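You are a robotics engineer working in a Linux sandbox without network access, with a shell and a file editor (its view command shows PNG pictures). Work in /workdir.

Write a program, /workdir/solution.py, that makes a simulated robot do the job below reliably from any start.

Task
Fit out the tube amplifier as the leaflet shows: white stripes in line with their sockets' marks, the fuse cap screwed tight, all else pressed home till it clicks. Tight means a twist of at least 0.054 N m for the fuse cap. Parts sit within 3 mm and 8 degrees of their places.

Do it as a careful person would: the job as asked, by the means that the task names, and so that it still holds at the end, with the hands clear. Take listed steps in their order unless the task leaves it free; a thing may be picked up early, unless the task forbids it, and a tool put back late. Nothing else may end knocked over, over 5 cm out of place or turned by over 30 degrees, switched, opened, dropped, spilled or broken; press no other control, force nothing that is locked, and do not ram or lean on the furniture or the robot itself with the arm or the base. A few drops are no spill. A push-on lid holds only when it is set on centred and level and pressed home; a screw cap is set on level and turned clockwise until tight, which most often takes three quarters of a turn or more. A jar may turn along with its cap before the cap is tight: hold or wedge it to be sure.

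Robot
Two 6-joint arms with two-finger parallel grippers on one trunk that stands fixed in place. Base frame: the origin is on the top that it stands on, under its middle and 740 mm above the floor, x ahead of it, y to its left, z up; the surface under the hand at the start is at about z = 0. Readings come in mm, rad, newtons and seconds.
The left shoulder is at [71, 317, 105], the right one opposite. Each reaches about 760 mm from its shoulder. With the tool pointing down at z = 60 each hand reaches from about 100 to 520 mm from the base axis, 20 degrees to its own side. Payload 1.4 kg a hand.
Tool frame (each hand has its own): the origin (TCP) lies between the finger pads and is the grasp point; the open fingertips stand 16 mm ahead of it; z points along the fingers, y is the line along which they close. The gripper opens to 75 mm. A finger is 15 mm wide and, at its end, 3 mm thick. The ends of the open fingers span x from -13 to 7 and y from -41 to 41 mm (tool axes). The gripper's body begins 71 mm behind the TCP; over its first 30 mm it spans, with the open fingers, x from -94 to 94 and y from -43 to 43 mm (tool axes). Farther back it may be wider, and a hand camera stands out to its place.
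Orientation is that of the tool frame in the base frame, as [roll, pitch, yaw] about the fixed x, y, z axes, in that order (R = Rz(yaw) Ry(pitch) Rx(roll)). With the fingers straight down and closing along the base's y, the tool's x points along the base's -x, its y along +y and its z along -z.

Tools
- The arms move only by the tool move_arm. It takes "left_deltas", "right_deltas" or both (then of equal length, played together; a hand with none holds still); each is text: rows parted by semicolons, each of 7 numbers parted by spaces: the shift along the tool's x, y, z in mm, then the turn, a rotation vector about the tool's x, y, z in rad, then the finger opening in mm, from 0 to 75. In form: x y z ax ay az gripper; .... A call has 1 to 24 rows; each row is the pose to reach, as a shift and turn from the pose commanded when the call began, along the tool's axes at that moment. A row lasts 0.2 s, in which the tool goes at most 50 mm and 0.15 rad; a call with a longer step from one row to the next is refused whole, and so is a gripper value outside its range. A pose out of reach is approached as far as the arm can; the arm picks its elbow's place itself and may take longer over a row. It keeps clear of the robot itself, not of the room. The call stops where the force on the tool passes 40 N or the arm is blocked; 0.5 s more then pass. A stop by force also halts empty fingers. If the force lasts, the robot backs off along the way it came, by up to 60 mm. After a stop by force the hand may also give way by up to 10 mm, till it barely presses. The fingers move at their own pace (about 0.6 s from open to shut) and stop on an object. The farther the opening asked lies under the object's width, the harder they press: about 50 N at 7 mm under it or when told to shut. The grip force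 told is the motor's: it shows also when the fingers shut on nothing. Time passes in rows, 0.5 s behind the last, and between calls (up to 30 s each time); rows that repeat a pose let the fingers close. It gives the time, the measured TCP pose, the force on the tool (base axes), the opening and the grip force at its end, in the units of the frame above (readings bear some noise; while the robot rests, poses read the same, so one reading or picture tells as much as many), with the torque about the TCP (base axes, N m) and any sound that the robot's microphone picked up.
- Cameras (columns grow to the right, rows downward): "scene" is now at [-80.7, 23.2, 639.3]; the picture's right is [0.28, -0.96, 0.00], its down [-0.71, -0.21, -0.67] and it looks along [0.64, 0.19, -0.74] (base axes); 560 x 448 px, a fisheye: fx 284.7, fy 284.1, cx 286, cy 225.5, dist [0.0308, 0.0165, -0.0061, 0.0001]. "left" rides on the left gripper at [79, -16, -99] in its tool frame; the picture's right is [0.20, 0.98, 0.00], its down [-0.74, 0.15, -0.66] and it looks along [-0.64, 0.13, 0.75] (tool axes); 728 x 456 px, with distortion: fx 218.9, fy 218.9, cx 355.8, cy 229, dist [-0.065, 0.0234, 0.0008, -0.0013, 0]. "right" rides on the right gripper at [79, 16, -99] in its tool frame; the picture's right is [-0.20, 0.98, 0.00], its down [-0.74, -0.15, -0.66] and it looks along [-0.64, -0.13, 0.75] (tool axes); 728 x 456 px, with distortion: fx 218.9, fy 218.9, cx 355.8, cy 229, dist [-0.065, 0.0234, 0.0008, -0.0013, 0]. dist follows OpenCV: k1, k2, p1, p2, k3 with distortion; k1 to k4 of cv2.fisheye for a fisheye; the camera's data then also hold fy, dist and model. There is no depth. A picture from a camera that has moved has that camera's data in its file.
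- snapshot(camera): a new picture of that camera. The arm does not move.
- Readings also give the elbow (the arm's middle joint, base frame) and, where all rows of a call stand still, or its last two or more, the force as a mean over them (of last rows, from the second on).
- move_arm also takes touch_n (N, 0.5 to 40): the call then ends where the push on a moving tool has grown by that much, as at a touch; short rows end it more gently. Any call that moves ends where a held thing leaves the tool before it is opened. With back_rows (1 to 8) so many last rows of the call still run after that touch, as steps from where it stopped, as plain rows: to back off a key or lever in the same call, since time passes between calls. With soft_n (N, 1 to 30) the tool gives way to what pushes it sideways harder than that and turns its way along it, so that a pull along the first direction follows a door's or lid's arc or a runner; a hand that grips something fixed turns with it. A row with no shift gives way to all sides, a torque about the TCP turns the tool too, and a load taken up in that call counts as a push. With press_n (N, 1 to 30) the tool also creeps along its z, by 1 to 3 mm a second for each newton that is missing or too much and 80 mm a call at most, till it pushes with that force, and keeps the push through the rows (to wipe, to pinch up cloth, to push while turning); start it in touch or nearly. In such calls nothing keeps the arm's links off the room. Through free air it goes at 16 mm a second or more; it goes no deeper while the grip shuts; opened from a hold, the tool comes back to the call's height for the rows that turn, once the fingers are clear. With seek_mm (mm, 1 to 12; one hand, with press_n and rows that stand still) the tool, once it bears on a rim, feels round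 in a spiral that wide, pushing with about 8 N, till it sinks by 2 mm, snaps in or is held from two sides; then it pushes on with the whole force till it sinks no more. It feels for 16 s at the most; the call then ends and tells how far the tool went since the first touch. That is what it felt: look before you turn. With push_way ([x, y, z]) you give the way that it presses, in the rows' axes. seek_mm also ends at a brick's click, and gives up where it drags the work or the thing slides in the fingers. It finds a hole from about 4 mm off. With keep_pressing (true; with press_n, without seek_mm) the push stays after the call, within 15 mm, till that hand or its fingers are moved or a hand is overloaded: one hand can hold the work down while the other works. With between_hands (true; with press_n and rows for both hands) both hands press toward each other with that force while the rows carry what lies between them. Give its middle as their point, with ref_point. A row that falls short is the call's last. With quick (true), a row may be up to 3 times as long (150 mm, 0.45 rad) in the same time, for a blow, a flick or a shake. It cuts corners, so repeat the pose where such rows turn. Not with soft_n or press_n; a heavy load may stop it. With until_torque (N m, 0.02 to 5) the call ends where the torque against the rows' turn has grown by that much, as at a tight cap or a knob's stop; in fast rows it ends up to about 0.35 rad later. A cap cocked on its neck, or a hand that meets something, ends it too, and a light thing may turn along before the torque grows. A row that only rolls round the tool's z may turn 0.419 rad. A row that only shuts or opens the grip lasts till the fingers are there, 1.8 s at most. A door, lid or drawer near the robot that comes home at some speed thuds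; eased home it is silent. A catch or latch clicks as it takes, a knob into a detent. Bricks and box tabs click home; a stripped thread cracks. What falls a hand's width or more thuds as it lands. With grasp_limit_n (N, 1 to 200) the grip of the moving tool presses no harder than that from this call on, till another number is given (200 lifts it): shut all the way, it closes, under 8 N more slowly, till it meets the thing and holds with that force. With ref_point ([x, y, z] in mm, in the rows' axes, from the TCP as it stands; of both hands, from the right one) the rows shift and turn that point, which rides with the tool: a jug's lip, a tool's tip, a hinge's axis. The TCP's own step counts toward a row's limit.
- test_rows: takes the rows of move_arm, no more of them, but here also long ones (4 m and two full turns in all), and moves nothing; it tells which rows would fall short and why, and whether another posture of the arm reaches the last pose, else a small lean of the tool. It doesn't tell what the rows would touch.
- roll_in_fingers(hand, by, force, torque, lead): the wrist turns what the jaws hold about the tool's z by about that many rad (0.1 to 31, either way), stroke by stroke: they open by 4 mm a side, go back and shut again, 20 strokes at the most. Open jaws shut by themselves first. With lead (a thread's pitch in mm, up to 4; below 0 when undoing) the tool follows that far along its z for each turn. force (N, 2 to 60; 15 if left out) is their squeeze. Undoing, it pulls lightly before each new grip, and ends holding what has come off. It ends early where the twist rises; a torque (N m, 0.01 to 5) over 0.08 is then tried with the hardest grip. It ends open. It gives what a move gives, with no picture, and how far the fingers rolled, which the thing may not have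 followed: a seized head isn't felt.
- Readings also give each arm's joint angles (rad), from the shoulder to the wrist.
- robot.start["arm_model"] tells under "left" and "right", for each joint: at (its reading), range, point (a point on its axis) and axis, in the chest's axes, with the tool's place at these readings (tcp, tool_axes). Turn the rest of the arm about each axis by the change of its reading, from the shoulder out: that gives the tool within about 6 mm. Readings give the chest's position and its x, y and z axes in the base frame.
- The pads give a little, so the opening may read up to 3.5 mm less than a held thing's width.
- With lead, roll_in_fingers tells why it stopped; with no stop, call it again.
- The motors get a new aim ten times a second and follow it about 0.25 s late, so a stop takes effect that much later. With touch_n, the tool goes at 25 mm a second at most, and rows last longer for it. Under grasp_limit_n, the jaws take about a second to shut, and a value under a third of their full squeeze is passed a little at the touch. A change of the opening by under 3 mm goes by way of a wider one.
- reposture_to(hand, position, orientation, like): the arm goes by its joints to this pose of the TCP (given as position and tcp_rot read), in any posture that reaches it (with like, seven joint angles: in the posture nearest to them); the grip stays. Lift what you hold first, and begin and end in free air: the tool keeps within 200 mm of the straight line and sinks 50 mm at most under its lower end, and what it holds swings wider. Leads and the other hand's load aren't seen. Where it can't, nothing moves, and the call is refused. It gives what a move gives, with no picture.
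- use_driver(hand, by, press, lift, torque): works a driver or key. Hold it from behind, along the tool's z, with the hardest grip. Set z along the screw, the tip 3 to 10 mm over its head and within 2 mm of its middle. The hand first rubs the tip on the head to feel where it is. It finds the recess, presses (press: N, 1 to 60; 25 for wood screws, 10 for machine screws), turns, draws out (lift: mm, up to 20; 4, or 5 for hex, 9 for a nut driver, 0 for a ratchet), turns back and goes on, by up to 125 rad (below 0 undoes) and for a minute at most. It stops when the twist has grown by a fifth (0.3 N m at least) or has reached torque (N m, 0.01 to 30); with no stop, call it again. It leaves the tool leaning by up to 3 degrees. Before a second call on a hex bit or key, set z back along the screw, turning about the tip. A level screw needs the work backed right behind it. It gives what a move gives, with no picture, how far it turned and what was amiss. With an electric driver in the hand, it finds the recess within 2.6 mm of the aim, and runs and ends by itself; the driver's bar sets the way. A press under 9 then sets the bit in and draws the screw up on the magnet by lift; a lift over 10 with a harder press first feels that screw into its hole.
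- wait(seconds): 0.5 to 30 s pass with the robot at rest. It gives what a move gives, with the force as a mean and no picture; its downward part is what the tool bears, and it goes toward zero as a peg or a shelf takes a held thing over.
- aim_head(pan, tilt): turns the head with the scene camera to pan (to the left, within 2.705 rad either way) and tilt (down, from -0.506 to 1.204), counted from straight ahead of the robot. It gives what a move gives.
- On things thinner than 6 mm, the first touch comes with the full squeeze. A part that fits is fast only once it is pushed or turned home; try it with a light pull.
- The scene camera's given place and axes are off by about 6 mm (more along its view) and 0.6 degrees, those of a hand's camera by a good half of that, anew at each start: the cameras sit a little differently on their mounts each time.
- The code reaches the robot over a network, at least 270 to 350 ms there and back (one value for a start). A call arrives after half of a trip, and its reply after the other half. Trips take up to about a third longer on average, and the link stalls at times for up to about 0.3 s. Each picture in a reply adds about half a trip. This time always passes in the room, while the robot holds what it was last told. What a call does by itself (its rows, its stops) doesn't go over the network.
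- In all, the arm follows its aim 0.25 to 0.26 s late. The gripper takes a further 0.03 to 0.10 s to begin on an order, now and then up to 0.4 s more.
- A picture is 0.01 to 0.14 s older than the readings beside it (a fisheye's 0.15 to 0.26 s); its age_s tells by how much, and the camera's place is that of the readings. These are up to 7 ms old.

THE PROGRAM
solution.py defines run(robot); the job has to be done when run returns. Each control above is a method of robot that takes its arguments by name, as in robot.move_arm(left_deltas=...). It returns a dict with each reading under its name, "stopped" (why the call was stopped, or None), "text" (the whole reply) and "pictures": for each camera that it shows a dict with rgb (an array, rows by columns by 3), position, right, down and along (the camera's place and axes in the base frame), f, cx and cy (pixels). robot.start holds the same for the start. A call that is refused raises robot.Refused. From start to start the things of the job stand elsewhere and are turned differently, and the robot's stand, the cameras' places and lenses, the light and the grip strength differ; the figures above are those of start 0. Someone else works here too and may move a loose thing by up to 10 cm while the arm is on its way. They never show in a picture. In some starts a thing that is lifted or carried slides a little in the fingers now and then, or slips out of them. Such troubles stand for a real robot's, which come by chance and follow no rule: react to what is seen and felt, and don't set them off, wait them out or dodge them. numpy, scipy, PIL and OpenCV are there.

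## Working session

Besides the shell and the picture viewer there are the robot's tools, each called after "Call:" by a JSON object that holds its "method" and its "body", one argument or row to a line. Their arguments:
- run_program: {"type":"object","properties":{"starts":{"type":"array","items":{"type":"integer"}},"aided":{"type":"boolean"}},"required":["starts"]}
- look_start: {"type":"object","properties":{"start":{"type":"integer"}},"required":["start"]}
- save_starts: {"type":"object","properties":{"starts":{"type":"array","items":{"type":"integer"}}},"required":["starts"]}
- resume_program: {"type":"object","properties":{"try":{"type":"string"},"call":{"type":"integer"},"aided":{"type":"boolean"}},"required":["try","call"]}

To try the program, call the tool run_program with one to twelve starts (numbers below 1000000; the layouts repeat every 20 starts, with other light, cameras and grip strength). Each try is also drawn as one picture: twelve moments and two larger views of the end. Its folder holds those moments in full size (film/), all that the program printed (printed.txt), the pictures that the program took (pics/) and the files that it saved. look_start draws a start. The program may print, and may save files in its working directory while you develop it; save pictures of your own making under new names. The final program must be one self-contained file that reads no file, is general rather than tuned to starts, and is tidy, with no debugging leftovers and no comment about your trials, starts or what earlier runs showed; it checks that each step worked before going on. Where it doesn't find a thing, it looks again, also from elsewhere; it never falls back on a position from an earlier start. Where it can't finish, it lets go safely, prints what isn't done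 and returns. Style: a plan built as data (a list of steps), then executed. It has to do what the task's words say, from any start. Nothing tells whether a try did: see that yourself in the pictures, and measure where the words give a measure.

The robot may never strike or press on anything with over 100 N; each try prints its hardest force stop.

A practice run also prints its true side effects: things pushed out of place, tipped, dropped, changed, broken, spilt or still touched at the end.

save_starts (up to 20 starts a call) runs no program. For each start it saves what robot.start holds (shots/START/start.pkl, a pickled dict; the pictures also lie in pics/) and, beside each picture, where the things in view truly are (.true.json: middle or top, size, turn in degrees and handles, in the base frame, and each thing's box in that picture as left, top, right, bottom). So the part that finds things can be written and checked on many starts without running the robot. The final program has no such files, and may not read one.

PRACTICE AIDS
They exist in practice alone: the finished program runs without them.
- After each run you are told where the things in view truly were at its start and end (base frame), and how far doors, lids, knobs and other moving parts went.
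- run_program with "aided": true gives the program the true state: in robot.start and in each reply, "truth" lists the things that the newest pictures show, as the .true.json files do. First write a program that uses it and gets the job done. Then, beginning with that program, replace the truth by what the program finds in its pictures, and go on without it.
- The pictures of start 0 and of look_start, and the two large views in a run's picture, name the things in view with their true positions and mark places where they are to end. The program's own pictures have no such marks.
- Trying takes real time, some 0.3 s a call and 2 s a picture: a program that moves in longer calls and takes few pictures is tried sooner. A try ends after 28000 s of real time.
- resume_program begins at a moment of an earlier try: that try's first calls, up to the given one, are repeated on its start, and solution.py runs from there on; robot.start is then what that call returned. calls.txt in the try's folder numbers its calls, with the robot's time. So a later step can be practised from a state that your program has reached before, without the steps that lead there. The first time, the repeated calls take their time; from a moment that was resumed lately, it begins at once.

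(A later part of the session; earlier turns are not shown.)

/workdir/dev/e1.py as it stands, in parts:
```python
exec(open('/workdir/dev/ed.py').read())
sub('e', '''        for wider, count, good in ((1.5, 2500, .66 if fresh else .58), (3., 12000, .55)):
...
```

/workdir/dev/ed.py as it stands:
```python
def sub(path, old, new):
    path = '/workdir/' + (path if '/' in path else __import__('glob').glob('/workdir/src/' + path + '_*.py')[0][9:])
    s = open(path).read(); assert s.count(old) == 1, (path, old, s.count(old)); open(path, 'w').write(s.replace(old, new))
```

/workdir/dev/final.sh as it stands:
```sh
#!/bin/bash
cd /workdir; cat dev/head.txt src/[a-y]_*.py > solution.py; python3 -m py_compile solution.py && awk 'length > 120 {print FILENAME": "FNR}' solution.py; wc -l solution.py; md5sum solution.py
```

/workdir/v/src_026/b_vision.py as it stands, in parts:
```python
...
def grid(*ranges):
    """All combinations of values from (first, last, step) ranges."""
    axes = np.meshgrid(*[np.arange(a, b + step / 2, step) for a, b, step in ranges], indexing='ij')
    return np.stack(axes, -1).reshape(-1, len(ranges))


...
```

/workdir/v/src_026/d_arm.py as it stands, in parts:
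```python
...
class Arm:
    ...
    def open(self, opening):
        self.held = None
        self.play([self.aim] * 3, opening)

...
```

```bash
cd /workdir; cat src/e_cell.py
```

```text
# ---------------------------------------------------------------- seeing and moving

SEEN = .45      # the share of a model's edges that a picture must show for the thing to count as found
STILL = .4      # the same for a part that was there a moment ago
FAINT = .25     # and for one that sits in its holder, where the fingers will tell
STANDING = np.diag(spread((1.5, 1.5, .4), (.7, .7, .01)))       # how far a standing part may be off


class Cell:
    """The robot at its bench. Sightings refine the stations' poses and the arms' joint offsets."""

    def __init__(self, robot):
        self.robot, self.bench = robot, Bench()
        self.left, self.right = self.arms = [Arm(robot, 'left'), Arm(robot, 'right')]
        joints = np.radians([1., 1.5, 1.5, 2., 2., 3.])
        self.doubt = np.diag(np.r_[joints, joints, np.zeros(9)] ** 2)

    # ---- the scene camera

    def locate(self, station, picture):
        """Looks for a station in a picture of the scene camera; tells whether it is there."""
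        shown, camera = [(np.eye(4), station.solids)] + self.bench.parts_at(station), inverse(picture.told)

        def edges_at(view):
            return seen_edges(shown, [], inverse(view)[:3, 3], 4.)

        places = grid((*station.area[0], 12), (*station.area[1], 12), (-.7, .7, .07))
        rows = edges_at(camera @ flat_pose(*places[:, :2].mean(0)))
        scores = sweep(picture, camera @ flat_poses(places), rows, picture.nearness(3.))
        fine, found = picture.nearness(1.2), []
        for place in best_places(places, scores, 6, 25):
            views = camera @ flat_poses(place + grid((-12, 12, 3), (-12, 12, 3), (-.08, .08, .02)))
            view = views[np.argmax(sweep(picture, views, edges_at(views[len(views) // 2]), fine, 300))]
            view = Fit(picture, view, edges_at, np.diag(spread(4., (.4, .4, 1.2))), sigmas=(1.5, 1., .7)).view
            found.append((sweep(picture, view[None], edges_at(view), fine, 1000)[0], picture.told @ view))
        score, T = max(found, key=lambda f: f[0])
        if score > .38:
            station.pose, k = flat_pose(*T[:2, 3], 0, yaw_of(T)), 12 + 3 * self.bench.stations.index(station)
            self.doubt[k:k + 3], self.doubt[:, k:k + 3] = 0, 0
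            self.doubt[k:k + 3, k:k + 3] = np.diag([8., 8., np.radians(1.)]) ** 2
        return score > .38

    def locate_all(self, stations, picture=None):
        """Finds these stations with the scene camera, turning the head and the arms aside for another view."""
        for view in [None] * bool(picture) + [(.2, 1., 0), (.6, .9, .5), (-.2, .9, .5), (.2, .8, 1.)]:
            if view:
                if view[2]:
                    for arm in self.arms:
                        self.park(arm, view[2])
                self.robot.aim_head(pan=view[0], tilt=view[1])
                picture = Picture(self.robot.snapshot(camera='scene')['pictures']['scene'])
            stations = [station for station in stations if not self.locate(station, picture)]
            if not stations:
                return
        raise Trouble('the %s is not to be seen' % stations[0].name)

    # ---- the hands' cameras

    def sighting_slopes(self, arm, station):
        """How the tool's pose in a station (as a step of the tool) depends on the offsets and that station's pose."""
        slopes, tool = np.zeros((6, 21)), arm.modelled()
        J, back = arm.kin.forward(arm.joints + arm.offsets)[1][0], tool[:3, :3].T
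        i, j = 6 * self.arms.index(arm), 12 + 3 * self.bench.stations.index(station)
        slopes[:, i:i + 6] = np.vstack([back @ J[:3], back @ J[3:]])
        slopes[:, j:j + 3] = -carried(inverse(tool) @ station.pose, np.eye(6)[:, [0, 1, 5]])
        return slopes

    def learn(self, arm, station, tool_in_station):
        """A Kalman step for the joint offsets and the stations' poses."""
        slopes = self.sighting_slopes(arm, station)
        miss = step_of(inverse(arm.modelled()) @ station.pose @ tool_in_station)
        gain = self.doubt @ slopes.T @ np.linalg.inv(slopes @ self.doubt @ slopes.T + np.diag(spread(2., .7) ** 2))
        change = gain @ miss
        self.doubt = self.doubt - gain @ slopes @ self.doubt
        for k, each in enumerate(self.arms):
            each.offsets = each.offsets + change[6 * k:6 * k + 6]
        for each, (x, y, yaw) in zip(self.bench.stations, change[12:].reshape(3, 3)):
            each.pose = each.pose @ flat_pose(x, y, 0, yaw)

    def sight(self, arm, station, picture, but=()):
        """Finds the station in a hand's picture and corrects the tool's pose by it; but: parts not to rely on."""
        shown = [(np.eye(4), station.solids)] + self.bench.parts_at(station, but)
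        tool, fresh = inverse(station.pose) @ arm.tool, arm.travelled
        blockers = [(p.pose, p.kind.solids) for p in but if p.station is station]
        if arm.held:
            blockers.append((tool @ arm.hold, arm.held.kind.solids))
        slopes = self.sighting_slopes(arm, station)
        doubt = np.diag(spread(2., .8) ** 2) + (slopes @ self.doubt @ slopes.T if fresh else 0)
        root, view = carried(tool, np.linalg.cholesky(doubt)), inverse(tool @ arm.mount)

        def edges_at(view):
            return seen_edges(shown, blockers, inverse(view)[:3, 3])

        fit = Fit(picture, view, edges_at, root)
        for wider, count, good in ((1.5, 2500, .68), (3., 12000, .55)):
            if fit.support < good:
                start = search(picture, view, edges_at, wider * root, count=count)
                fits = [Fit(picture, view, edges_at, wider * root, start, (first, 1., .7)) for first in (1.5, 2.5)]
                fit = max(fit, *fits, key=lambda f: f.support)
        if fit.support > SEEN and fit.count > 100:
            tool = inverse(arm.mount @ fit.view)
            if fresh:
                self.learn(arm, station, tool)
            arm.local, arm.travelled = inverse(arm.modelled()) @ station.pose @ tool, False
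            return fit
        return None

    def look(self, arm, station, but=()):
        """Takes a picture and corrects the tool's pose by the station in it."""
        for _ in range(2):
            picture = arm.picture()
            if self.sight(arm, station, picture, but):
                return picture
        raise Lost(station)

    def views_of(self, arm, part):
        """Pictures of a part's place: from here, if that is near, then from higher up and from both sides."""
        place = part.in_base()[:3, 3]
        if arm.miss(part.in_base())[0] < 110:
            yield self.look(arm, part.station, [part])
        for aside, back in ((0, 40), (.3, 0), (-.3, 0), (0, -40)):
            self.hover(arm, place, back, aside)
            yield self.look(arm, part.station, [part])

    def fit_part(self, arm, picture, part, at, root, start=None):
        """Fits a part near a pose in the base frame; returns the fit and the pose that it gives."""
        camera, back = arm.tool @ arm.mount, inverse(at)
        around = [(back @ s.pose, s.solids) for s in self.bench.stations]
        others = [(back @ p.in_base(), p.kind.solids) for p in self.bench.parts.values()
                  if p.station and p is not part and not any(s.clear for s in p.kind.solids)]

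        def edges_at(view):
            return seen_edges([(np.eye(4), part.kind.solids)], others, inverse(view)[:3, 3], 1., around)

        view = inverse(camera) @ at
        fit = Fit(picture, view, edges_at, root, start and start(view, edges_at))
        return fit, camera @ fit.view

    def confirm(self, arm, picture, part):
        """Whether the part is where it is thought to be; corrects the place of one that stands free a little."""
        fit, at = self.fit_part(arm, picture, part, part.in_base(), STANDING)
        if part.seat.flat and fit.support > SEEN:
            middle = np.array([0, 0, part.kind.grip_at])
            shift = apply(at, middle) - apply(part.in_base(), middle)
            part.pose = inverse(part.station.pose) @ pose(shift * (1, 1, 0)) @ part.in_base()
        return fit.support > (SEEN if part.seat.flat else FAINT)

    def misses(self, arm, picture, part):
        """Whether the picture shows a part's place well, but not the part."""
        fit, _ = self.fit_part(arm, picture, part, part.in_base(), STANDING)
        return fit.count > 60 and fit.support < STILL

    def find(self, arm, picture, part, least=.5):
        """Looks for a part that stands somewhere near its last place; tells whether it was found."""
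        camera, last = arm.tool @ arm.mount, part.in_base()
        places = last[:2, 3] + grid((-140, 140, 2.5), (-140, 140, 2.5))
        for other in self.bench.parts.values():
            if other.seat and (other is not part or not part.seat.flat):
                apart = np.linalg.norm(places - other.in_base()[:2, 3], axis=1)
                places = places[apart > other.kind.radius + part.kind.radius - 3]
        towards = camera[:2, 3] - places
        places = np.c_[places, np.arctan2(towards[:, 1], towards[:, 0]), self.bench.ground(places)]
        rows = seen_edges([(np.eye(4), part.kind.solids)], [], np.array([110., 0, 130]), 1.)
        views = inverse(camera) @ flat_poses(places[:, :3], places[:, 3])
        scores = sweep(picture, views, rows, picture.nearness(2.), 100)
        root, found = np.diag(spread((2.5, 2.5, .5), (.7, .7, .01))), False
        for x, y, _, z in best_places(places, scores, 8, 6):
            fit, at = self.fit_part(arm, picture, part, flat_pose(x, y, z, yaw_of(last)), root)
            if fit.count > 40 and fit.support > least:
                least, found = fit.support, True
                part.store = Seat(part.station, apply(inverse(part.station.pose), at[:3, 3])[:2], z, z, z)
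                part.settle(part.store, yaw_of(part.pose))
        return found

    def see_hold(self, arm, picture):
        """Corrects the held part's pose in the fingers by the picture, also if it has slid or swung."""
        kind, view, fits = arm.held.kind, inverse(arm.mount), []
        moves = grid((-30, 50, 2.5), (-30, 30, 3))      # mm along its axis, degrees about the line between the pads
        heights = apply(inverse(arm.taken), PAD)[2] + moves[:, 0]
        moves = moves[(heights > kind.grip_at - 4.5) & (heights < kind.height + 8) | ~moves.any(1)]
        holds = np.array([pose(PAD, turn((0, np.radians(swing), 0))) @ pose(-PAD) @ arm.taken @ pose(-slide * UP)
                          for slide, swing in moves])
        rows = seen_edges([(np.eye(4), kind.solids)], [], inverse(view @ arm.taken)[:3, 3], 1.)
        scores = sweep(picture, view @ holds, rows, picture.nearness(1.5))
        for k in np.flatnonzero((moves[:, 1] == 0) | (scores > np.sort(scores)[-6])):
            pad = inverse(holds[k]) @ pose(PAD)
            pad[:3, :3] = turn((0, 0, np.arctan2(-pad[0, 1], pad[1, 1])))
            root = carried(pad, np.diag(spread((.45, .25, .6), (.3, .7, .01))))
            fit, found = self.fit_part(arm, picture, arm.held, arm.tool @ holds[k], root)
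            unlikely = .07 * moves[k].any() + .09 * bool(moves[k, 1])
            fits.append(((fit.support * fit.count + 4.5) / (fit.count + 15) - unlikely, unlikely, fit, found))
        _, moved, fit, found = max(fits, key=lambda f: f[0])
        if fit.support > SEEN and fit.count > 40:
            arm.hold = inverse(arm.tool) @ found
            arm.taken = arm.hold if moved else arm.taken
        angle = stripe_angle(picture, inverse(arm.mount) @ arm.hold) if arm.held.kind.keyed else None
        if angle is not None:
            arm.hold, arm.taken = (T @ flat_pose(0, 0, 0, angle) for T in (arm.hold, arm.taken))
            arm.held.stripe_seen = True

    # ---- ways through free air

    def other(self, arm):
        return self.right if arm is self.left else self.left

    def obstacles(self, arm, but=()):
        """All that a hand must keep clear of, but for the other hand: also the mast and both shoulders."""
        return self.bench.obstacles(but) + [
            (flat_pose(-20, 0), [cylinder(45, 0, 700)]),
            (flat_pose(*arm.kin.base[:2]), [cylinder(66, 0, 135), cylinder(20, 0, 320)]),
            (flat_pose(*self.other(arm).kin.base[:2]), [cylinder(88, 0, 450)])]

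    def route(self, arm, goal, opening, wanted=18.):
        """Joint angles along a way to goal that keeps the hand and its load clear of all that is known."""
        start, end = arm.joints, arm.joints_for(goal)[0][0]
        balls, obstacles, other = arm.balls(opening), self.obstacles(arm), self.other(arm).tool
        obstacles.append((flat_pose(*apply(other, (-20, 0, -90))[:2], other[2, 3]), [cylinder(80, -20, 300)]))

        def shortfall(stops):
            stops = np.array(stops)
            lengths = np.linalg.norm(np.diff(arm.kin.forward(stops)[0][:, :3, 3], axis=0), axis=1)
            along = np.r_[0, np.cumsum(lengths + 150 * np.abs(np.diff(stops, axis=0)).max(1) + 1e-6)]
            t = np.union1d(np.linspace(0, along[-1], max(8, int(along[-1] / 22))), along)
            q = np.stack([np.interp(t, along, column) for column in stops.T], 1)
            gaps = clearance(arm.kin.forward(q + arm.offsets)[0], balls, obstacles)
            need = np.minimum(wanted, np.minimum(gaps[0] - 1 + .1 * t, gaps[-1] - 1 + .1 * (t[-1] - t)))
            return np.maximum(need - gaps, 0).max()

        def raised(tool, rise, back):
            bearing = arm.kin.bearing(tool[:3, 3])
            shift = pose((-back * np.cos(bearing), -back * np.sin(bearing), rise))
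            q, room = arm.joints_for(arm.eased(shift @ tool, .8))
            return q[0] if room[0] > .05 else None

        best, here = (shortfall([start, end]), [start, end]), arm.tool
        top = max(here[2, 3], goal[2, 3])
        for rise, back in [(0, 0), (30, 0), (60, 0), (30, 50), (90, 0), (60, 70), (120, 0), (100, 110), (150, 50)]:
            if best[0] <= 0:
                break
            vias = [raised(T, top + rise - T[2, 3], back) for T in (here, goal)]
            if all(q is not None for q in vias):
                best = min(best, (shortfall([start, *vias, end]), [start, *vias, end]), key=lambda b: b[0])
        if best[0] > wanted - 6:
            raise Trouble(f'there is no clear way for the {arm.name} hand')
        return best[1]

    def travel(self, arm, goal, opening=None):
        """Takes the hand through free air to a true pose."""
        if arm.stopped:
            arm.reset_aim()
        arm.local, arm.sag, arm.travelled = np.eye(4), arm.sag / 2, True
        if arm.joints_for(goal)[1][0] < .01:
            raise Trouble(f"a place is out of the {arm.name} hand's reach")
        narrow = min(opening or 75., arm.opening)
        stops = self.route(arm, goal, narrow)
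        aims, last = [], arm.kin.forward(arm.aim)[0][0]
        for a, b in zip(stops, stops[1:]):
            angles = np.linspace(a, b, 80)
            for q, T in zip(angles, arm.kin.forward(angles)[0]):
                way = step_of(inverse(last) @ T)
                if np.linalg.norm(way[:3]) > 28 or np.linalg.norm(way[3:]) > .105:
                    aims.append(q)
                    last = T
            aims.append(b)
            last = T
        arm.play(aims + aims[-1:] * 2, narrow)
        if opening and opening > narrow:
            arm.open(opening)

    def stand(self, arm, bearing, reach, height):
        """A pose for the open hand at a bearing from the arm's base: this high, or as high as clears all below."""
        x, y = arm.kin.base[:2] + reach * np.array([np.cos(bearing), np.sin(bearing)])
        for z in height + np.arange(0, 100, 15):
            tool = arm.eased(leaning((x, y, z), bearing, .1), .9)
            if clearance(tool[None], arm.balls(75.), self.obstacles(arm))[0] > 20:
                break
        return tool

    def hover(self, arm, place, back, aside=0., height=150):
        """Takes the open hand to where it looks down at a place: back from it (mm) and aside (rad)."""
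        reach = np.clip(np.linalg.norm((place - arm.kin.base)[:2]) - back, 180, 470)
        self.travel(arm, self.stand(arm, arm.kin.bearing(place) + aside, reach, height), 75.)

    def park(self, arm, further=0.):
        """Takes a hand up and aside, unless it is there."""
        goal = self.stand(arm, (.8 + further) * (1 if arm is self.left else -1), 220, 190)
        if np.linalg.norm((goal - arm.tool)[:3, 3]) > 30:
            self.travel(arm, goal, None if arm.held else 75.)

    def survey(self):
        """Finds the stations, then lets each hand see the chassis and its tray from above."""
        chassis, *trays = self.bench.stations
        self.locate_all(self.bench.stations, Picture(self.robot.start['pictures']['scene']))
        for arm in self.arms:
            arm.glide(arm.eased(pose(max(165 - arm.tool[2, 3], 1) * UP) @ arm.tool, .6), 15.)
        for arm, tray in zip(self.arms, trays):
            for station, aim in ((tray, (40, 0, 0)), (chassis, (-50, 40 if arm is self.left else -130, 0))):
                for back, height in ((30, 165), (70, 180)):
                    self.hover(arm, apply(station.pose, aim), back, height=height)
                    if self.sight(arm, station, arm.picture()) and arm.mount_known:
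                        break
        self.park(self.right)
```

```bash
cd /workdir; cat src/f_work.py src/g_run.py
```

```text
# ---------------------------------------------------------------- the work

SPARE = 8.              # mm between the part and each open finger
ATTEMPTS = 6            # at one step of the plan
HOPELESS = -90.         # the rating of a pose that can't be used
# The tries at a seat: mm off its axis (along the hand's heading, and across), and newtons at most on its rim.
TRIES = [(0, 0, 5), (0, 0, 5), (0, 0, 9), (1.7, 0, 5), (-1.7, 0, 5), (0, 1.5, 5), (0, -1.5, 5)]
ROW = np.radians(6)     # the cap's turn in one row
TIGHT = .15             # N m of twist, well above the wrist's friction plus what the cap needs


def backed(tools, kind):
    """Tool poses drawn back along the fingers till these are clear of a part that they had between them."""
    lean = np.arccos(np.clip(-tools[..., 2, 2], -1, 1))
    way = 17 + np.minimum((kind.height - kind.grip_at + 4) / np.maximum(np.cos(lean), .1),
                          (kind.radius + 14) / np.maximum(np.sin(lean), .1))
    result = tools.copy()
    result[..., :3, 3] -= way[..., None] * tools[..., :3, 2]
    return result


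def grips_of(kind):
    """Tool poses in a part's frame, by lean and by heading."""
    leans, headings = np.radians(np.arange(0, kind.most_lean + 1, 5)), np.radians(np.arange(0, 360, 10))
    tools = np.array([[leaning((0, 0, 0), heading, lean) for heading in headings] for lean in leans])
    tools[..., :3, 3] = kind.grip_at * UP - tools[..., :3, :3] @ PAD
    return tools


class Fitter(Cell):
    """Takes the parts from their trays to their sockets."""

    # ---- choosing

    def rate(self, arm, part, tools, lift):
        """How good these tool poses are for taking or leaving the part: clear of all else, and easy to reach."""
        flat = tools.reshape(-1, 4, 4)
        aside = np.abs(wrap(heading_of(flat) - arm.kin.bearing(flat[:, :3, 3])))
        scores, ok = np.full(len(flat), -np.inf), np.flatnonzero((aside < 2) & (flat[:, 2, 2] < -.2))
        back, room = backed(flat, part.kind), np.ones(len(flat))
        for choices in ([flat], [pose(lift * UP) @ flat], [back, arm.outward(back, EASE - .05)]):
            if len(ok):
                room[ok] = np.minimum(room[ok], np.max([arm.joints_for(poses[ok])[1] for poses in choices], 0))
                ok = ok[room[ok] > .08]
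        if len(ok):
            balls, obstacles = hand_balls(part.kind.width + 2 * SPARE, arm.mount[:3, 3]), self.obstacles(arm, [part])
            tips, rest = (clearance(flat[ok], balls[(balls[:, 2] > -12) == tip], obstacles) for tip in (True, False))
            gaps = np.array([tips + 3, np.minimum(rest, clearance(back[ok], balls, obstacles) - 2)])
            reach = np.linalg.norm(flat[ok, :2, 3] - arm.kin.base[:2], axis=1)
            scores[ok] = (np.minimum(gaps - 12, 0) + 4 * np.minimum(gaps - 6, 0)).sum(0)
            scores[ok] -= 4 * aside[ok] + (reach / 300) ** 2 + 80 * np.maximum(.28 - room[ok], 0)
        return scores.reshape(tools.shape[:-2])

    def rate_socket(self, arm, part, tools):
        """Like rate, at the part's socket; a short reach is stiffer, and a stripe should face the camera."""
        scores = self.rate(arm, part, tools, part.socket.free - part.socket.home + 8)
        scores -= (np.linalg.norm(tools[..., :2, 3] - arm.kin.base[:2], axis=-1) / 300) ** 2
        if part.kind.keyed:
            eye = (inverse(part.socket.in_base()) @ tools @ arm.mount)[..., :3, 3]
            aside = np.abs(np.arctan2(eye[..., 1], -eye[..., 0]))
            scores -= 15 * np.maximum(aside - .78, 0) + 20 * (aside > 1.)
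        return scores

    def choose_grip(self, part):
        """The arm, and the tool's pose in the part's frame, that serve best both to take the part and to fit it."""
        grips, choices = grips_of(part.kind), []
        for arm in self.arms:
            take = self.rate(arm, part, part.in_base() @ grips, 22)
            if np.isfinite(take).any():
                put = self.rate_socket(arm, part, part.socket.in_base() @ grips)
                total = take + (put if part.kind.keyed else put.max(1, keepdims=True)) - np.arange(len(grips))[:, None]
                for hand, grip in part.shunned:
                    total -= 6 * (hand is arm) * ((grips * grip)[..., :3, :3].sum((2, 3)) > 1 + 2 * np.cos(.3))
                best = np.unravel_index(np.argmax(total), total.shape)
                choices.append((total[best], arm, grips[best]))
        score, arm, grip = max(choices, key=lambda c: c[0], default=(-np.inf, None, None))
        if score < HOPELESS:
            raise Trouble(f'there is no way to grip the {part.name}')
        return arm, grip

    def choose_turn(self, arm, part):
        """The turn in its socket that suits the held part best."""
        turns = [0.] if part.kind.keyed else np.radians(np.arange(0, 360, 10))
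        scores = self.rate_socket(arm, part, np.array([part.socket.in_base(t) for t in turns]) @ inverse(arm.hold))
        if scores.max() < HOPELESS:
            raise Trouble(f"the {part.name} can't be fitted as it is held")
        return turns[np.argmax(scores)]

    def choose_stroke(self, arm, part):
        """The longest clockwise run of turns on its holder, a row apart, through which the hand can take the cap."""
        turns = -ROW * np.arange(120)
        scores = self.rate(arm, part, np.array([part.socket.in_base(t) for t in turns]) @ inverse(arm.hold), 25)
        for rows in range(24, 5, -3):
            worst = [scores[k:k + rows + 1].min() for k in range(60)]
            if max(worst) > -14:
                return turns[np.argmax(worst):][:rows + 1]
        raise Trouble('there is no room to turn the cap')

    # ---- taking

    def take(self, part):
        """Picks the part up, unless a hand has it; returns that arm."""
        if part.seat is None:
            return part.hand
        for _ in range(4):
            if part.astray:
                self.hunt(part.hand, part)
            arm, grip = part.hand, part.grip = self.choose_grip(part)
            self.park(self.other(arm))
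            self.travel(arm, arm.eased(backed(part.in_base() @ grip, part.kind)), part.kind.width + 2 * SPARE + 2)
            picture = self.look(arm, part.station, [part])
            part.astray = not self.confirm(arm, picture, part)
            if not part.astray and not self.neighbour_moved(arm, picture, part) and self.close_in(arm, part, grip):
                return self.grasp(arm, part)
        raise Trouble(f'the {part.name} is never where it was seen')

    def hunt(self, arm, part):
        """Looks for a part at and around its last place."""
        if not any(self.confirm(arm, view, part) or self.find(arm, view, part) for view in self.views_of(arm, part)):
            raise Trouble(f'the {part.name} is not to be found standing anywhere near')
        part.astray = False

    def neighbour_moved(self, arm, picture, part):
        """Whether one of the parts that stand free near this one has a new place."""
        near = [other for other in self.bench.parts.values()
                if other is not part and other.station is part.station and other.seat.flat
                and np.linalg.norm((other.pose - part.pose)[:2, 3]) < 130]
        return any([self.misses(arm, picture, other) and self.find(arm, picture, other, .62) for other in near])

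    def close_in(self, arm, part, grip):
        """Brings the open fingers round the part; backs out and says so if the part is gone."""
        along = (part.in_base() @ grip)[:3, 2]
        arm.approach(part.in_base() @ grip, along, tries=1)
        part.astray = not self.confirm(arm, self.look(arm, part.station, [part]), part)
        if part.astray:
            self.draw_back(arm, part)
            return False
        sideways, height = arm.miss(part.in_base() @ grip)
        if sideways > .9 or height > 1.5:
            arm.approach(part.in_base() @ grip, along, within=.9)
        return True

    def grasp(self, arm, part):
        """Shuts the fingers on the part, notes how it sits in them, and lifts it."""
        kind = part.kind
        arm.shut(kind.force)
        if not arm.grips(kind):
            raise Trouble(f'the fingers did not get the {part.name}')
        self.look(arm, part.station, [part])
        hold = inverse(arm.tool) @ part.in_base()
        arm.taken = arm.hold = pose((0, -apply(hold, kind.grip_at * UP)[1], 0)) @ hold
        arm.held, part.seat, part.stripe_seen = part, None, False
        arm.glide(arm.eased(pose(22 * UP) @ arm.tool), 4.)
        return arm

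    # ---- setting down

    def foot(self, arm, seat):
        """How far the held part's foot is beside the seat's axis, and its height."""
        foot = (inverse(seat.station.pose) @ arm.tool @ arm.hold)[:3, 3]
        return np.hypot(*(foot[:2] - seat.place)), foot[2]

    def line_up(self, arm, seat, turned, height, off=(0, 0), within=.7):
        """Brings the held part over a seat, by sight."""
        for _ in range(3):
            arm.approach(seat.in_base(turned, height, off) @ inverse(arm.hold), within=within)
            self.see_hold(arm, self.look(arm, seat.station))
            error = step_of(inverse(seat.in_base(turned, height, off)) @ arm.tool @ arm.hold)
            if np.hypot(*error[:2]) < 1.3 * within and abs(error[2]) < 3 and np.linalg.norm(error[3:]) < .04:
                return

    def sink(self, arm, seat, turned, off, most, is_home):
        """Lowers the lined-up part in short steps till is_home(its foot's height, the push) holds; tells if it did.

        Where the part sticks, the hand stirs it and pushes harder: with most newtons at most while it is on the rim.
        """
        lead, force = arm.aim - arm.joints, 0.
        for _ in range(16):
            height = self.foot(arm, seat)[1]
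            entered, lower = height < seat.rim - 2.5, max(min(height, seat.rim + 1) - 3.5, seat.home - 1)
            if force > (16 if entered else most):
                return False
            goals = [seat.in_base(turned, z, off) for z in np.linspace(height, lower, 4)[1:]]
            for angle in np.arange(9 if force else 0) * np.pi / 4:
                stir = (1.5 if entered else 1 + .8 * min(force, 5)) * np.array([np.cos(angle), np.sin(angle)])
                goals.append(seat.in_base(turned + .06 * arm.held.kind.keyed * np.sin(2 * angle), lower, off + stir))
            aims = arm.joints_for(np.array(goals + goals[2:3] * 2) @ inverse(arm.hold))[0] + lead
            share = np.minimum(np.arange(1, len(aims) + 1) / (3 if force < 3 else 1), 1)
            arm.play(aims + np.outer(share, arm.pushing(-force * UP, (arm.tool @ arm.hold)[:3, 3])))
            aside, now = self.foot(arm, seat)
            if is_home(now, force):
                return True
            if aside > 4:
                return False
            if now > height - 1.2:
                force += 2.5 if force < 5 else 4
        return False

    def insert(self, arm, seat, turned, is_home):
        """Carries the held part to a seat and gets it home; if it sticks, lifts it and tries again, also beside."""
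        part = arm.held
        self.travel(arm, arm.eased(seat.in_base(turned, seat.free + max(part.kind.slack + 3, 16)) @ inverse(arm.hold)))
        self.see_hold(arm, self.look(arm, seat.station))
        if seat.free > seat.rim + 6:
            self.line_up(arm, seat, turned, seat.free + 4, within=1.)
        for radial, across, most in TRIES:
            off = (turn(heading_of(inverse(seat.station.pose) @ arm.tool) * UP) @ (radial, across, 0))[:2]
            self.line_up(arm, seat, turned, seat.rim + 4, off)
            if seat is part.socket and part.kind.keyed and not part.stripe_seen:
                raise Trouble(f"the {part.name}'s stripe is not to be seen")
            if self.sink(arm, seat, turned, off, most, is_home):
                return
            arm.relax()
            arm.glide(pose((seat.rim + 6 - self.foot(arm, seat)[1]) * UP) @ arm.tool, 3.)
            self.see_hold(arm, self.look(arm, seat.station))
        raise Trouble(f'the {part.name} does not go home')

    def let_go(self, arm, part):
        arm.relax()
        arm.open(part.kind.width + 2 * SPARE - 4)

    def draw_back(self, arm, part):
        """Takes the open fingers away from a part."""
        arm.glide(arm.eased(backed(arm.tool, part.kind), .5), 8.)

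    def put_back(self, arm):
        """Sets a held part down where it was taken."""
        part, seat = arm.held, arm.held.store
        self.insert(arm, seat, yaw_of(part.pose), lambda foot, push: foot < seat.home + 1 + .8 * push)
        part.settle(seat, yaw_of(part.pose))
        self.let_go(arm, part)
        self.draw_back(arm, part)

    # ---- the steps of the plan

    def fit(self, arm, part, is_home, fall=0.):
        """Gets the held part home in its socket and leaves it there."""
        self.insert(arm, part.socket, self.choose_turn(arm, part), is_home)
        part.settle(part.socket, height=part.socket.home - fall)
        self.let_go(arm, part)
        self.draw_back(arm, part)

    def press_in(self, part):
        """Presses a part into its socket till it clicks."""
        if part.seat is not part.socket:
            arm = self.take(part)
            snaps = arm.snaps
            self.fit(arm, part, lambda foot, push: arm.snaps > snaps)
        self.inspect(part)

    def drop_in(self, part):
        """Lowers the fuse into its holder as far as the fingers can go, or till it stands on the bottom."""
        if part.seat is not part.socket:
            home = part.socket.home
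            self.fit(self.take(part), part, lambda foot, push: foot < home + (8 if push >= 5 else 3), FUSE_FALL)
        self.inspect(part)

    def screw_on(self, part):
        """Screws the cap on its holder till it is tight."""
        if part.seat is not part.socket:
            self.set_on(part)
        self.tighten(part)
        self.inspect(part)

    def set_on(self, part):
        """Sets the cap on its holder and starts it on the thread."""
        arm, seat = self.take(part), part.socket
        turns = self.choose_stroke(arm, part)
        self.insert(arm, seat, turns[0], lambda foot, push: foot < seat.home + 1.5)
        if self.turn_cap(arm, seat, turns, seat.home):
            arm.glide(seat.in_base(turns[0]) @ inverse(arm.hold))
            raise Trouble('the cap sits askew')
        part.settle(seat, height=seat.home - PITCH * (turns[0] - turns[-1]) / (2 * np.pi))
        self.let_go(arm, part)

    def turn_cap(self, arm, seat, turns, height):
        """One stroke with the cap in the fingers; tells whether the twist rose and stayed up."""
        lead, risen = arm.sag + arm.pushing(-1.5 * UP, (arm.tool @ arm.hold)[:3, 3]), False
        aims = arm.joints_for([seat.in_base(t, height - 1) @ inverse(arm.hold) for t in turns[1:]])[0] + lead
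        while len(aims):
            rows = 1 if risen else 3
            arm.play(aims[:rows])
            if arm.twist > (TIGHT if risen else 2 * TIGHT):
                return True
            aims, risen = aims[rows:], arm.twist > TIGHT
        return False

    def tighten(self, part):
        """Turns the cap clockwise, stroke by stroke, till it is tight."""
        arm, seat, kind = part.hand, part.socket, part.kind
        arm.hold = inverse(part.grip)
        turns = self.choose_stroke(arm, part)
        for _ in range(int(24 / (turns[0] - turns[-1]))):
            height = part.pose[2, 3]
            start = seat.in_base(turns[0], height) @ inverse(arm.hold)
            if max(arm.miss(start)) < 12:
                arm.glide(start)
            else:
                self.travel(arm, arm.eased(backed(start, kind)), kind.width + 2 * SPARE)
            self.look(arm, seat.station, [part])
            arm.approach(seat.in_base(turns[0], height) @ inverse(arm.hold), within=.8, tries=2)
            arm.shut(30)
            if not arm.grips(kind):
                self.let_go(arm, part)
                self.draw_back(arm, part)
                self.inspect(part)
                raise Trouble('the fingers did not get the cap')
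            tight = self.turn_cap(arm, seat, turns, height)
            sunk = max(height - PITCH * (turns[0] - turns[-1]) / (2 * np.pi), CAP_TIGHT_AT)
            part.settle(seat, height=CAP_TIGHT_AT if tight else sunk)
            self.let_go(arm, part)
            if tight:
                return self.draw_back(arm, part)
        raise Trouble('the cap does not get tight')

    def inspect(self, part):
        """Sees that a part has stayed in its socket."""
        arm, root = part.hand, np.diag(spread((.3, .3, 1.), (.5, .5, .01)))
        for picture in self.views_of(arm, part):
            if self.fit_part(arm, picture, part, part.in_base(), root)[0].support > STILL:
                part.fitted = True
                return
        self.lose(part, part.in_base())
        raise Trouble(f'the {part.name} is not in its socket')

    # ---- troubles

    def lose(self, part, last):
        """Notes that a part has gone from this pose: it is to be looked for below, or in its store if that is near."""
        if np.linalg.norm((last - part.store.in_base())[:2, 3]) > 15:
            part.store = self.bench.spot(last[:2, 3])
        part.settle(part.store, yaw_of(inverse(part.store.station.pose) @ last))
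        part.astray = True

    def free(self, arm, part):
        """Gets a hand into free air, with the part if it still has it."""
        if arm.held and not arm.grips(part.kind):
            arm.held = None
            self.lose(part, arm.tool @ arm.hold)
        if arm.held:
            arm.relax()
            aside, height = self.foot(arm, part.socket)
            rise = part.socket.free + 6 - height if aside < 15 else 0
            arm.glide(arm.eased(pose(max(rise, 15) * UP) @ arm.tool))
            return
        if arm.opening == 0:
            self.let_go(arm, part)
        try:
            if arm.tool[2, 3] < 150:
                self.draw_back(arm, part)
        except Trouble:
            arm.glide(arm.eased(pose(60 * UP) @ arm.tool, .5))

    def recover(self, part, trouble, regrip):
        """Frees the hand after a trouble, and finds a lost station again; regrip: it also sets its load down."""
        arm = part.hand
        if arm:
            self.free(arm, part)
        if isinstance(trouble, Lost):
            for each in self.arms:
                self.park(each)
            self.locate_all([trouble.station])
        elif arm and (regrip or not arm.held):
            part.shunned.append((arm, part.grip))
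        if regrip and arm and arm.held:
            self.put_back(arm)

    def carry_out(self, action, part):
        """Does one step of the plan. After a trouble it tries again, also with other grips; at last it lets go."""
        trouble = None
        for attempt in range(ATTEMPTS + 2):
            try:
                if trouble:
                    self.recover(part, trouble, regrip=attempt % 2 == 0 or attempt >= ATTEMPTS)
                if attempt >= ATTEMPTS:
                    break
                return getattr(self, action)(part)
            except Trouble as error:
                trouble = error
                print(f'{part.name}: {trouble}')
        raise trouble

    def finish(self):
        """Takes the hands clear."""
        for arm in self.arms:
            try:
                self.park(arm)
            except Trouble as trouble:
                print(f'while clearing the {arm.name} hand: {trouble}')


# ---------------------------------------------------------------- the plan, in the leaflet's order

PLAN = [
    ('press_in', 'bulb'), ('drop_in', 'fuse'),
    ('press_in', 'dome'), ('screw_on', 'fuse cap'),
    ('press_in', 'knob 1'), ('press_in', 'knob 2'),
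    ('press_in', 'small tube 1'), ('press_in', 'small tube 2'), ('press_in', 'small tube 3'),
    ('press_in', 'shield 1'), ('press_in', 'shield 2'), ('press_in', 'shield 3'),
    ('press_in', 'rectifier'),
    ('press_in', 'capacitor'),
    ('press_in', 'output tube 1'), ('press_in', 'output tube 2')]


def run(robot):
    fitter = Fitter(robot)
    try:
        fitter.survey()
        for action, name in PLAN:
            fitter.carry_out(action, fitter.bench.parts[name])
    except Trouble as trouble:
        print('Giving up:', trouble)
    fitter.finish()
    missing = [name for _, name in PLAN if not fitter.bench.parts[name].fitted]
    print('Not done: ' + ', '.join(missing) if missing else 'The amplifier is fitted out.')
```

```bash
cd /workdir; export OMP_NUM_THREADS=1; cat > /tmp/e.py <<'EOF'
exec(open('/workdir/dev/ed.py').read())
sub('e', """        moves = grid((-30, 50, 2.5), (-30, 30, 3))      # mm along its axis, degrees about the line between the pads
""", """        most = 30 * (kind.grip_at > 40)                 # only a long part swings by its own weight
        moves = grid((-30, 50, 2.5), (-most, most, 3))  # mm along its axis, degrees about the line between the pads
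""")
sub('e', """(scores > np.sort(scores)[-6])""", """(scores > np.sort(scores)[-6:][0])""")
EOF
python3 /tmp/e.py; grep -n "most = 30" -A12 src/e_cell.py; dev/dryall.sh 2>&1 | tail -25; dev/final.sh
```

```text
178:        most = 30 * (kind.grip_at > 40)                 # only a long part swings by its own weight
179-        moves = grid((-30, 50, 2.5), (-most, most, 3))  # mm along its axis, degrees about the line between the pads
180-        heights = apply(inverse(arm.taken), PAD)[2] + moves[:, 0]
181-        moves = moves[(heights > kind.grip_at - 4.5) & (heights < kind.height + 8) | ~moves.any(1)]
182-        holds = np.array([pose(PAD, turn((0, np.radians(swing), 0))) @ pose(-PAD) @ arm.taken @ pose(-slide * UP)
183-                          for slide, swing in moves])
184-        rows = seen_edges([(np.eye(4), kind.solids)], [], inverse(view @ arm.taken)[:3, 3], 1.)
185-        scores = sweep(picture, view @ holds, rows, picture.nearness(1.5))
186-        for k in np.flatnonzero((moves[:, 1] == 0) | (scores > np.sort(scores)[-6:][0])):
187-            pad = inverse(holds[k]) @ pose(PAD)
188-            pad[:3, :3] = turn((0, 0, np.arctan2(-pad[0, 1], pad[1, 1])))
189-            root = carried(pad, np.diag(spread((.45, .25, .6), (.3, .7, .01))))
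190-            fit, found = self.fit_part(arm, picture, arm.held, arm.tool @ holds[k], root)
0 ok sim 859 calls 325 pics 107 worst gap (1.7, 'fuse cap', ['screw_on', 'tighten', 'turn_cap']) cpu 16
2 ok sim 887 calls 335 pics 108 worst gap (1.8, 'fuse cap', ['screw_on', 'tighten', 'turn_cap']) cpu 17
4 ok sim 854 calls 325 pics 107 worst gap (1.7, 'fuse cap', ['screw_on', 'tighten', 'turn_cap']) cpu 16
6 ok sim 849 calls 324 pics 107 worst gap (1.7, 'fuse cap', ['screw_on', 'tighten', 'turn_cap']) cpu 17
8 ok sim 857 calls 327 pics 107 worst gap (1.8, 'fuse cap', ['screw_on', 'tighten', 'turn_cap']) cpu 17
10 ok sim 864 calls 329 pics 107 worst gap (1.8, 'fuse cap', ['screw_on', 'tighten', 'turn_cap']) cpu 16
12 ok sim 861 calls 326 pics 107 worst gap (1.7, 'fuse cap', ['screw_on', 'tighten', 'turn_cap']) cpu 16
14 ok sim 856 calls 325 pics 107 worst gap (1.7, 'fuse cap', ['screw_on', 'tighten', 'turn_cap']) cpu 16
16 ok sim 857 calls 326 pics 107 worst gap (1.7, 'fuse cap', ['screw_on', 'tighten', 'turn_cap']) cpu 16
18 ok sim 846 calls 324 pics 107 worst gap (1.7, 'fuse cap', ['screw_on', 'tighten', 'turn_cap']) cpu 16
1 ok sim 871 calls 329 pics 107 worst gap (1.8, 'fuse cap', ['screw_on', 'tighten', 'turn_cap']) cpu 16
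3 ok sim 856 calls 323 pics 107 worst gap (1.7, 'fuse cap', ['screw_on', 'tighten', 'turn_cap']) cpu 16
5 ok sim 861 calls 328 pics 107 worst gap (1.8, 'fuse cap', ['screw_on', 'tighten', 'turn_cap']) cpu 16
7 ok sim 863 calls 328 pics 107 worst gap (1.8, 'fuse cap', ['screw_on', 'tighten', 'turn_cap']) cpu 17
9 ok sim 846 calls 325 pics 107 worst gap (1.7, 'fuse cap', ['screw_on', 'tighten', 'turn_cap']) cpu 16
11 ok sim 879 calls 336 pics 108 worst gap (1.8, 'fuse cap', ['screw_on', 'tighten', 'turn_cap']) cpu 17
13 ok sim 853 calls 325 pics 107 worst gap (1.8, 'fuse cap', ['screw_on', 'tighten', 'turn_cap']) cpu 16
15 ok sim 861 calls 328 pics 107 worst gap (1.8, 'fuse cap', ['screw_on', 'tighten', 'turn_cap']) cpu 16
17 ok sim 866 calls 329 pics 107 worst gap (1.7, 'fuse cap', ['screw_on', 'tighten', 'turn_cap']) cpu 16
19 ok sim 860 calls 326 pics 107 worst gap (1.7, 'fuse cap', ['screw_on', 'tighten', 'turn_cap']) cpu 16
1686 solution.py
430b3680c82dc33255947dc3f495913a  solution.py
```

```bash
cd /workdir; cp solution.py v/solution_031.py; rm -rf v/src_031; cp -r src v/src_031
```

```text
(no output)
```

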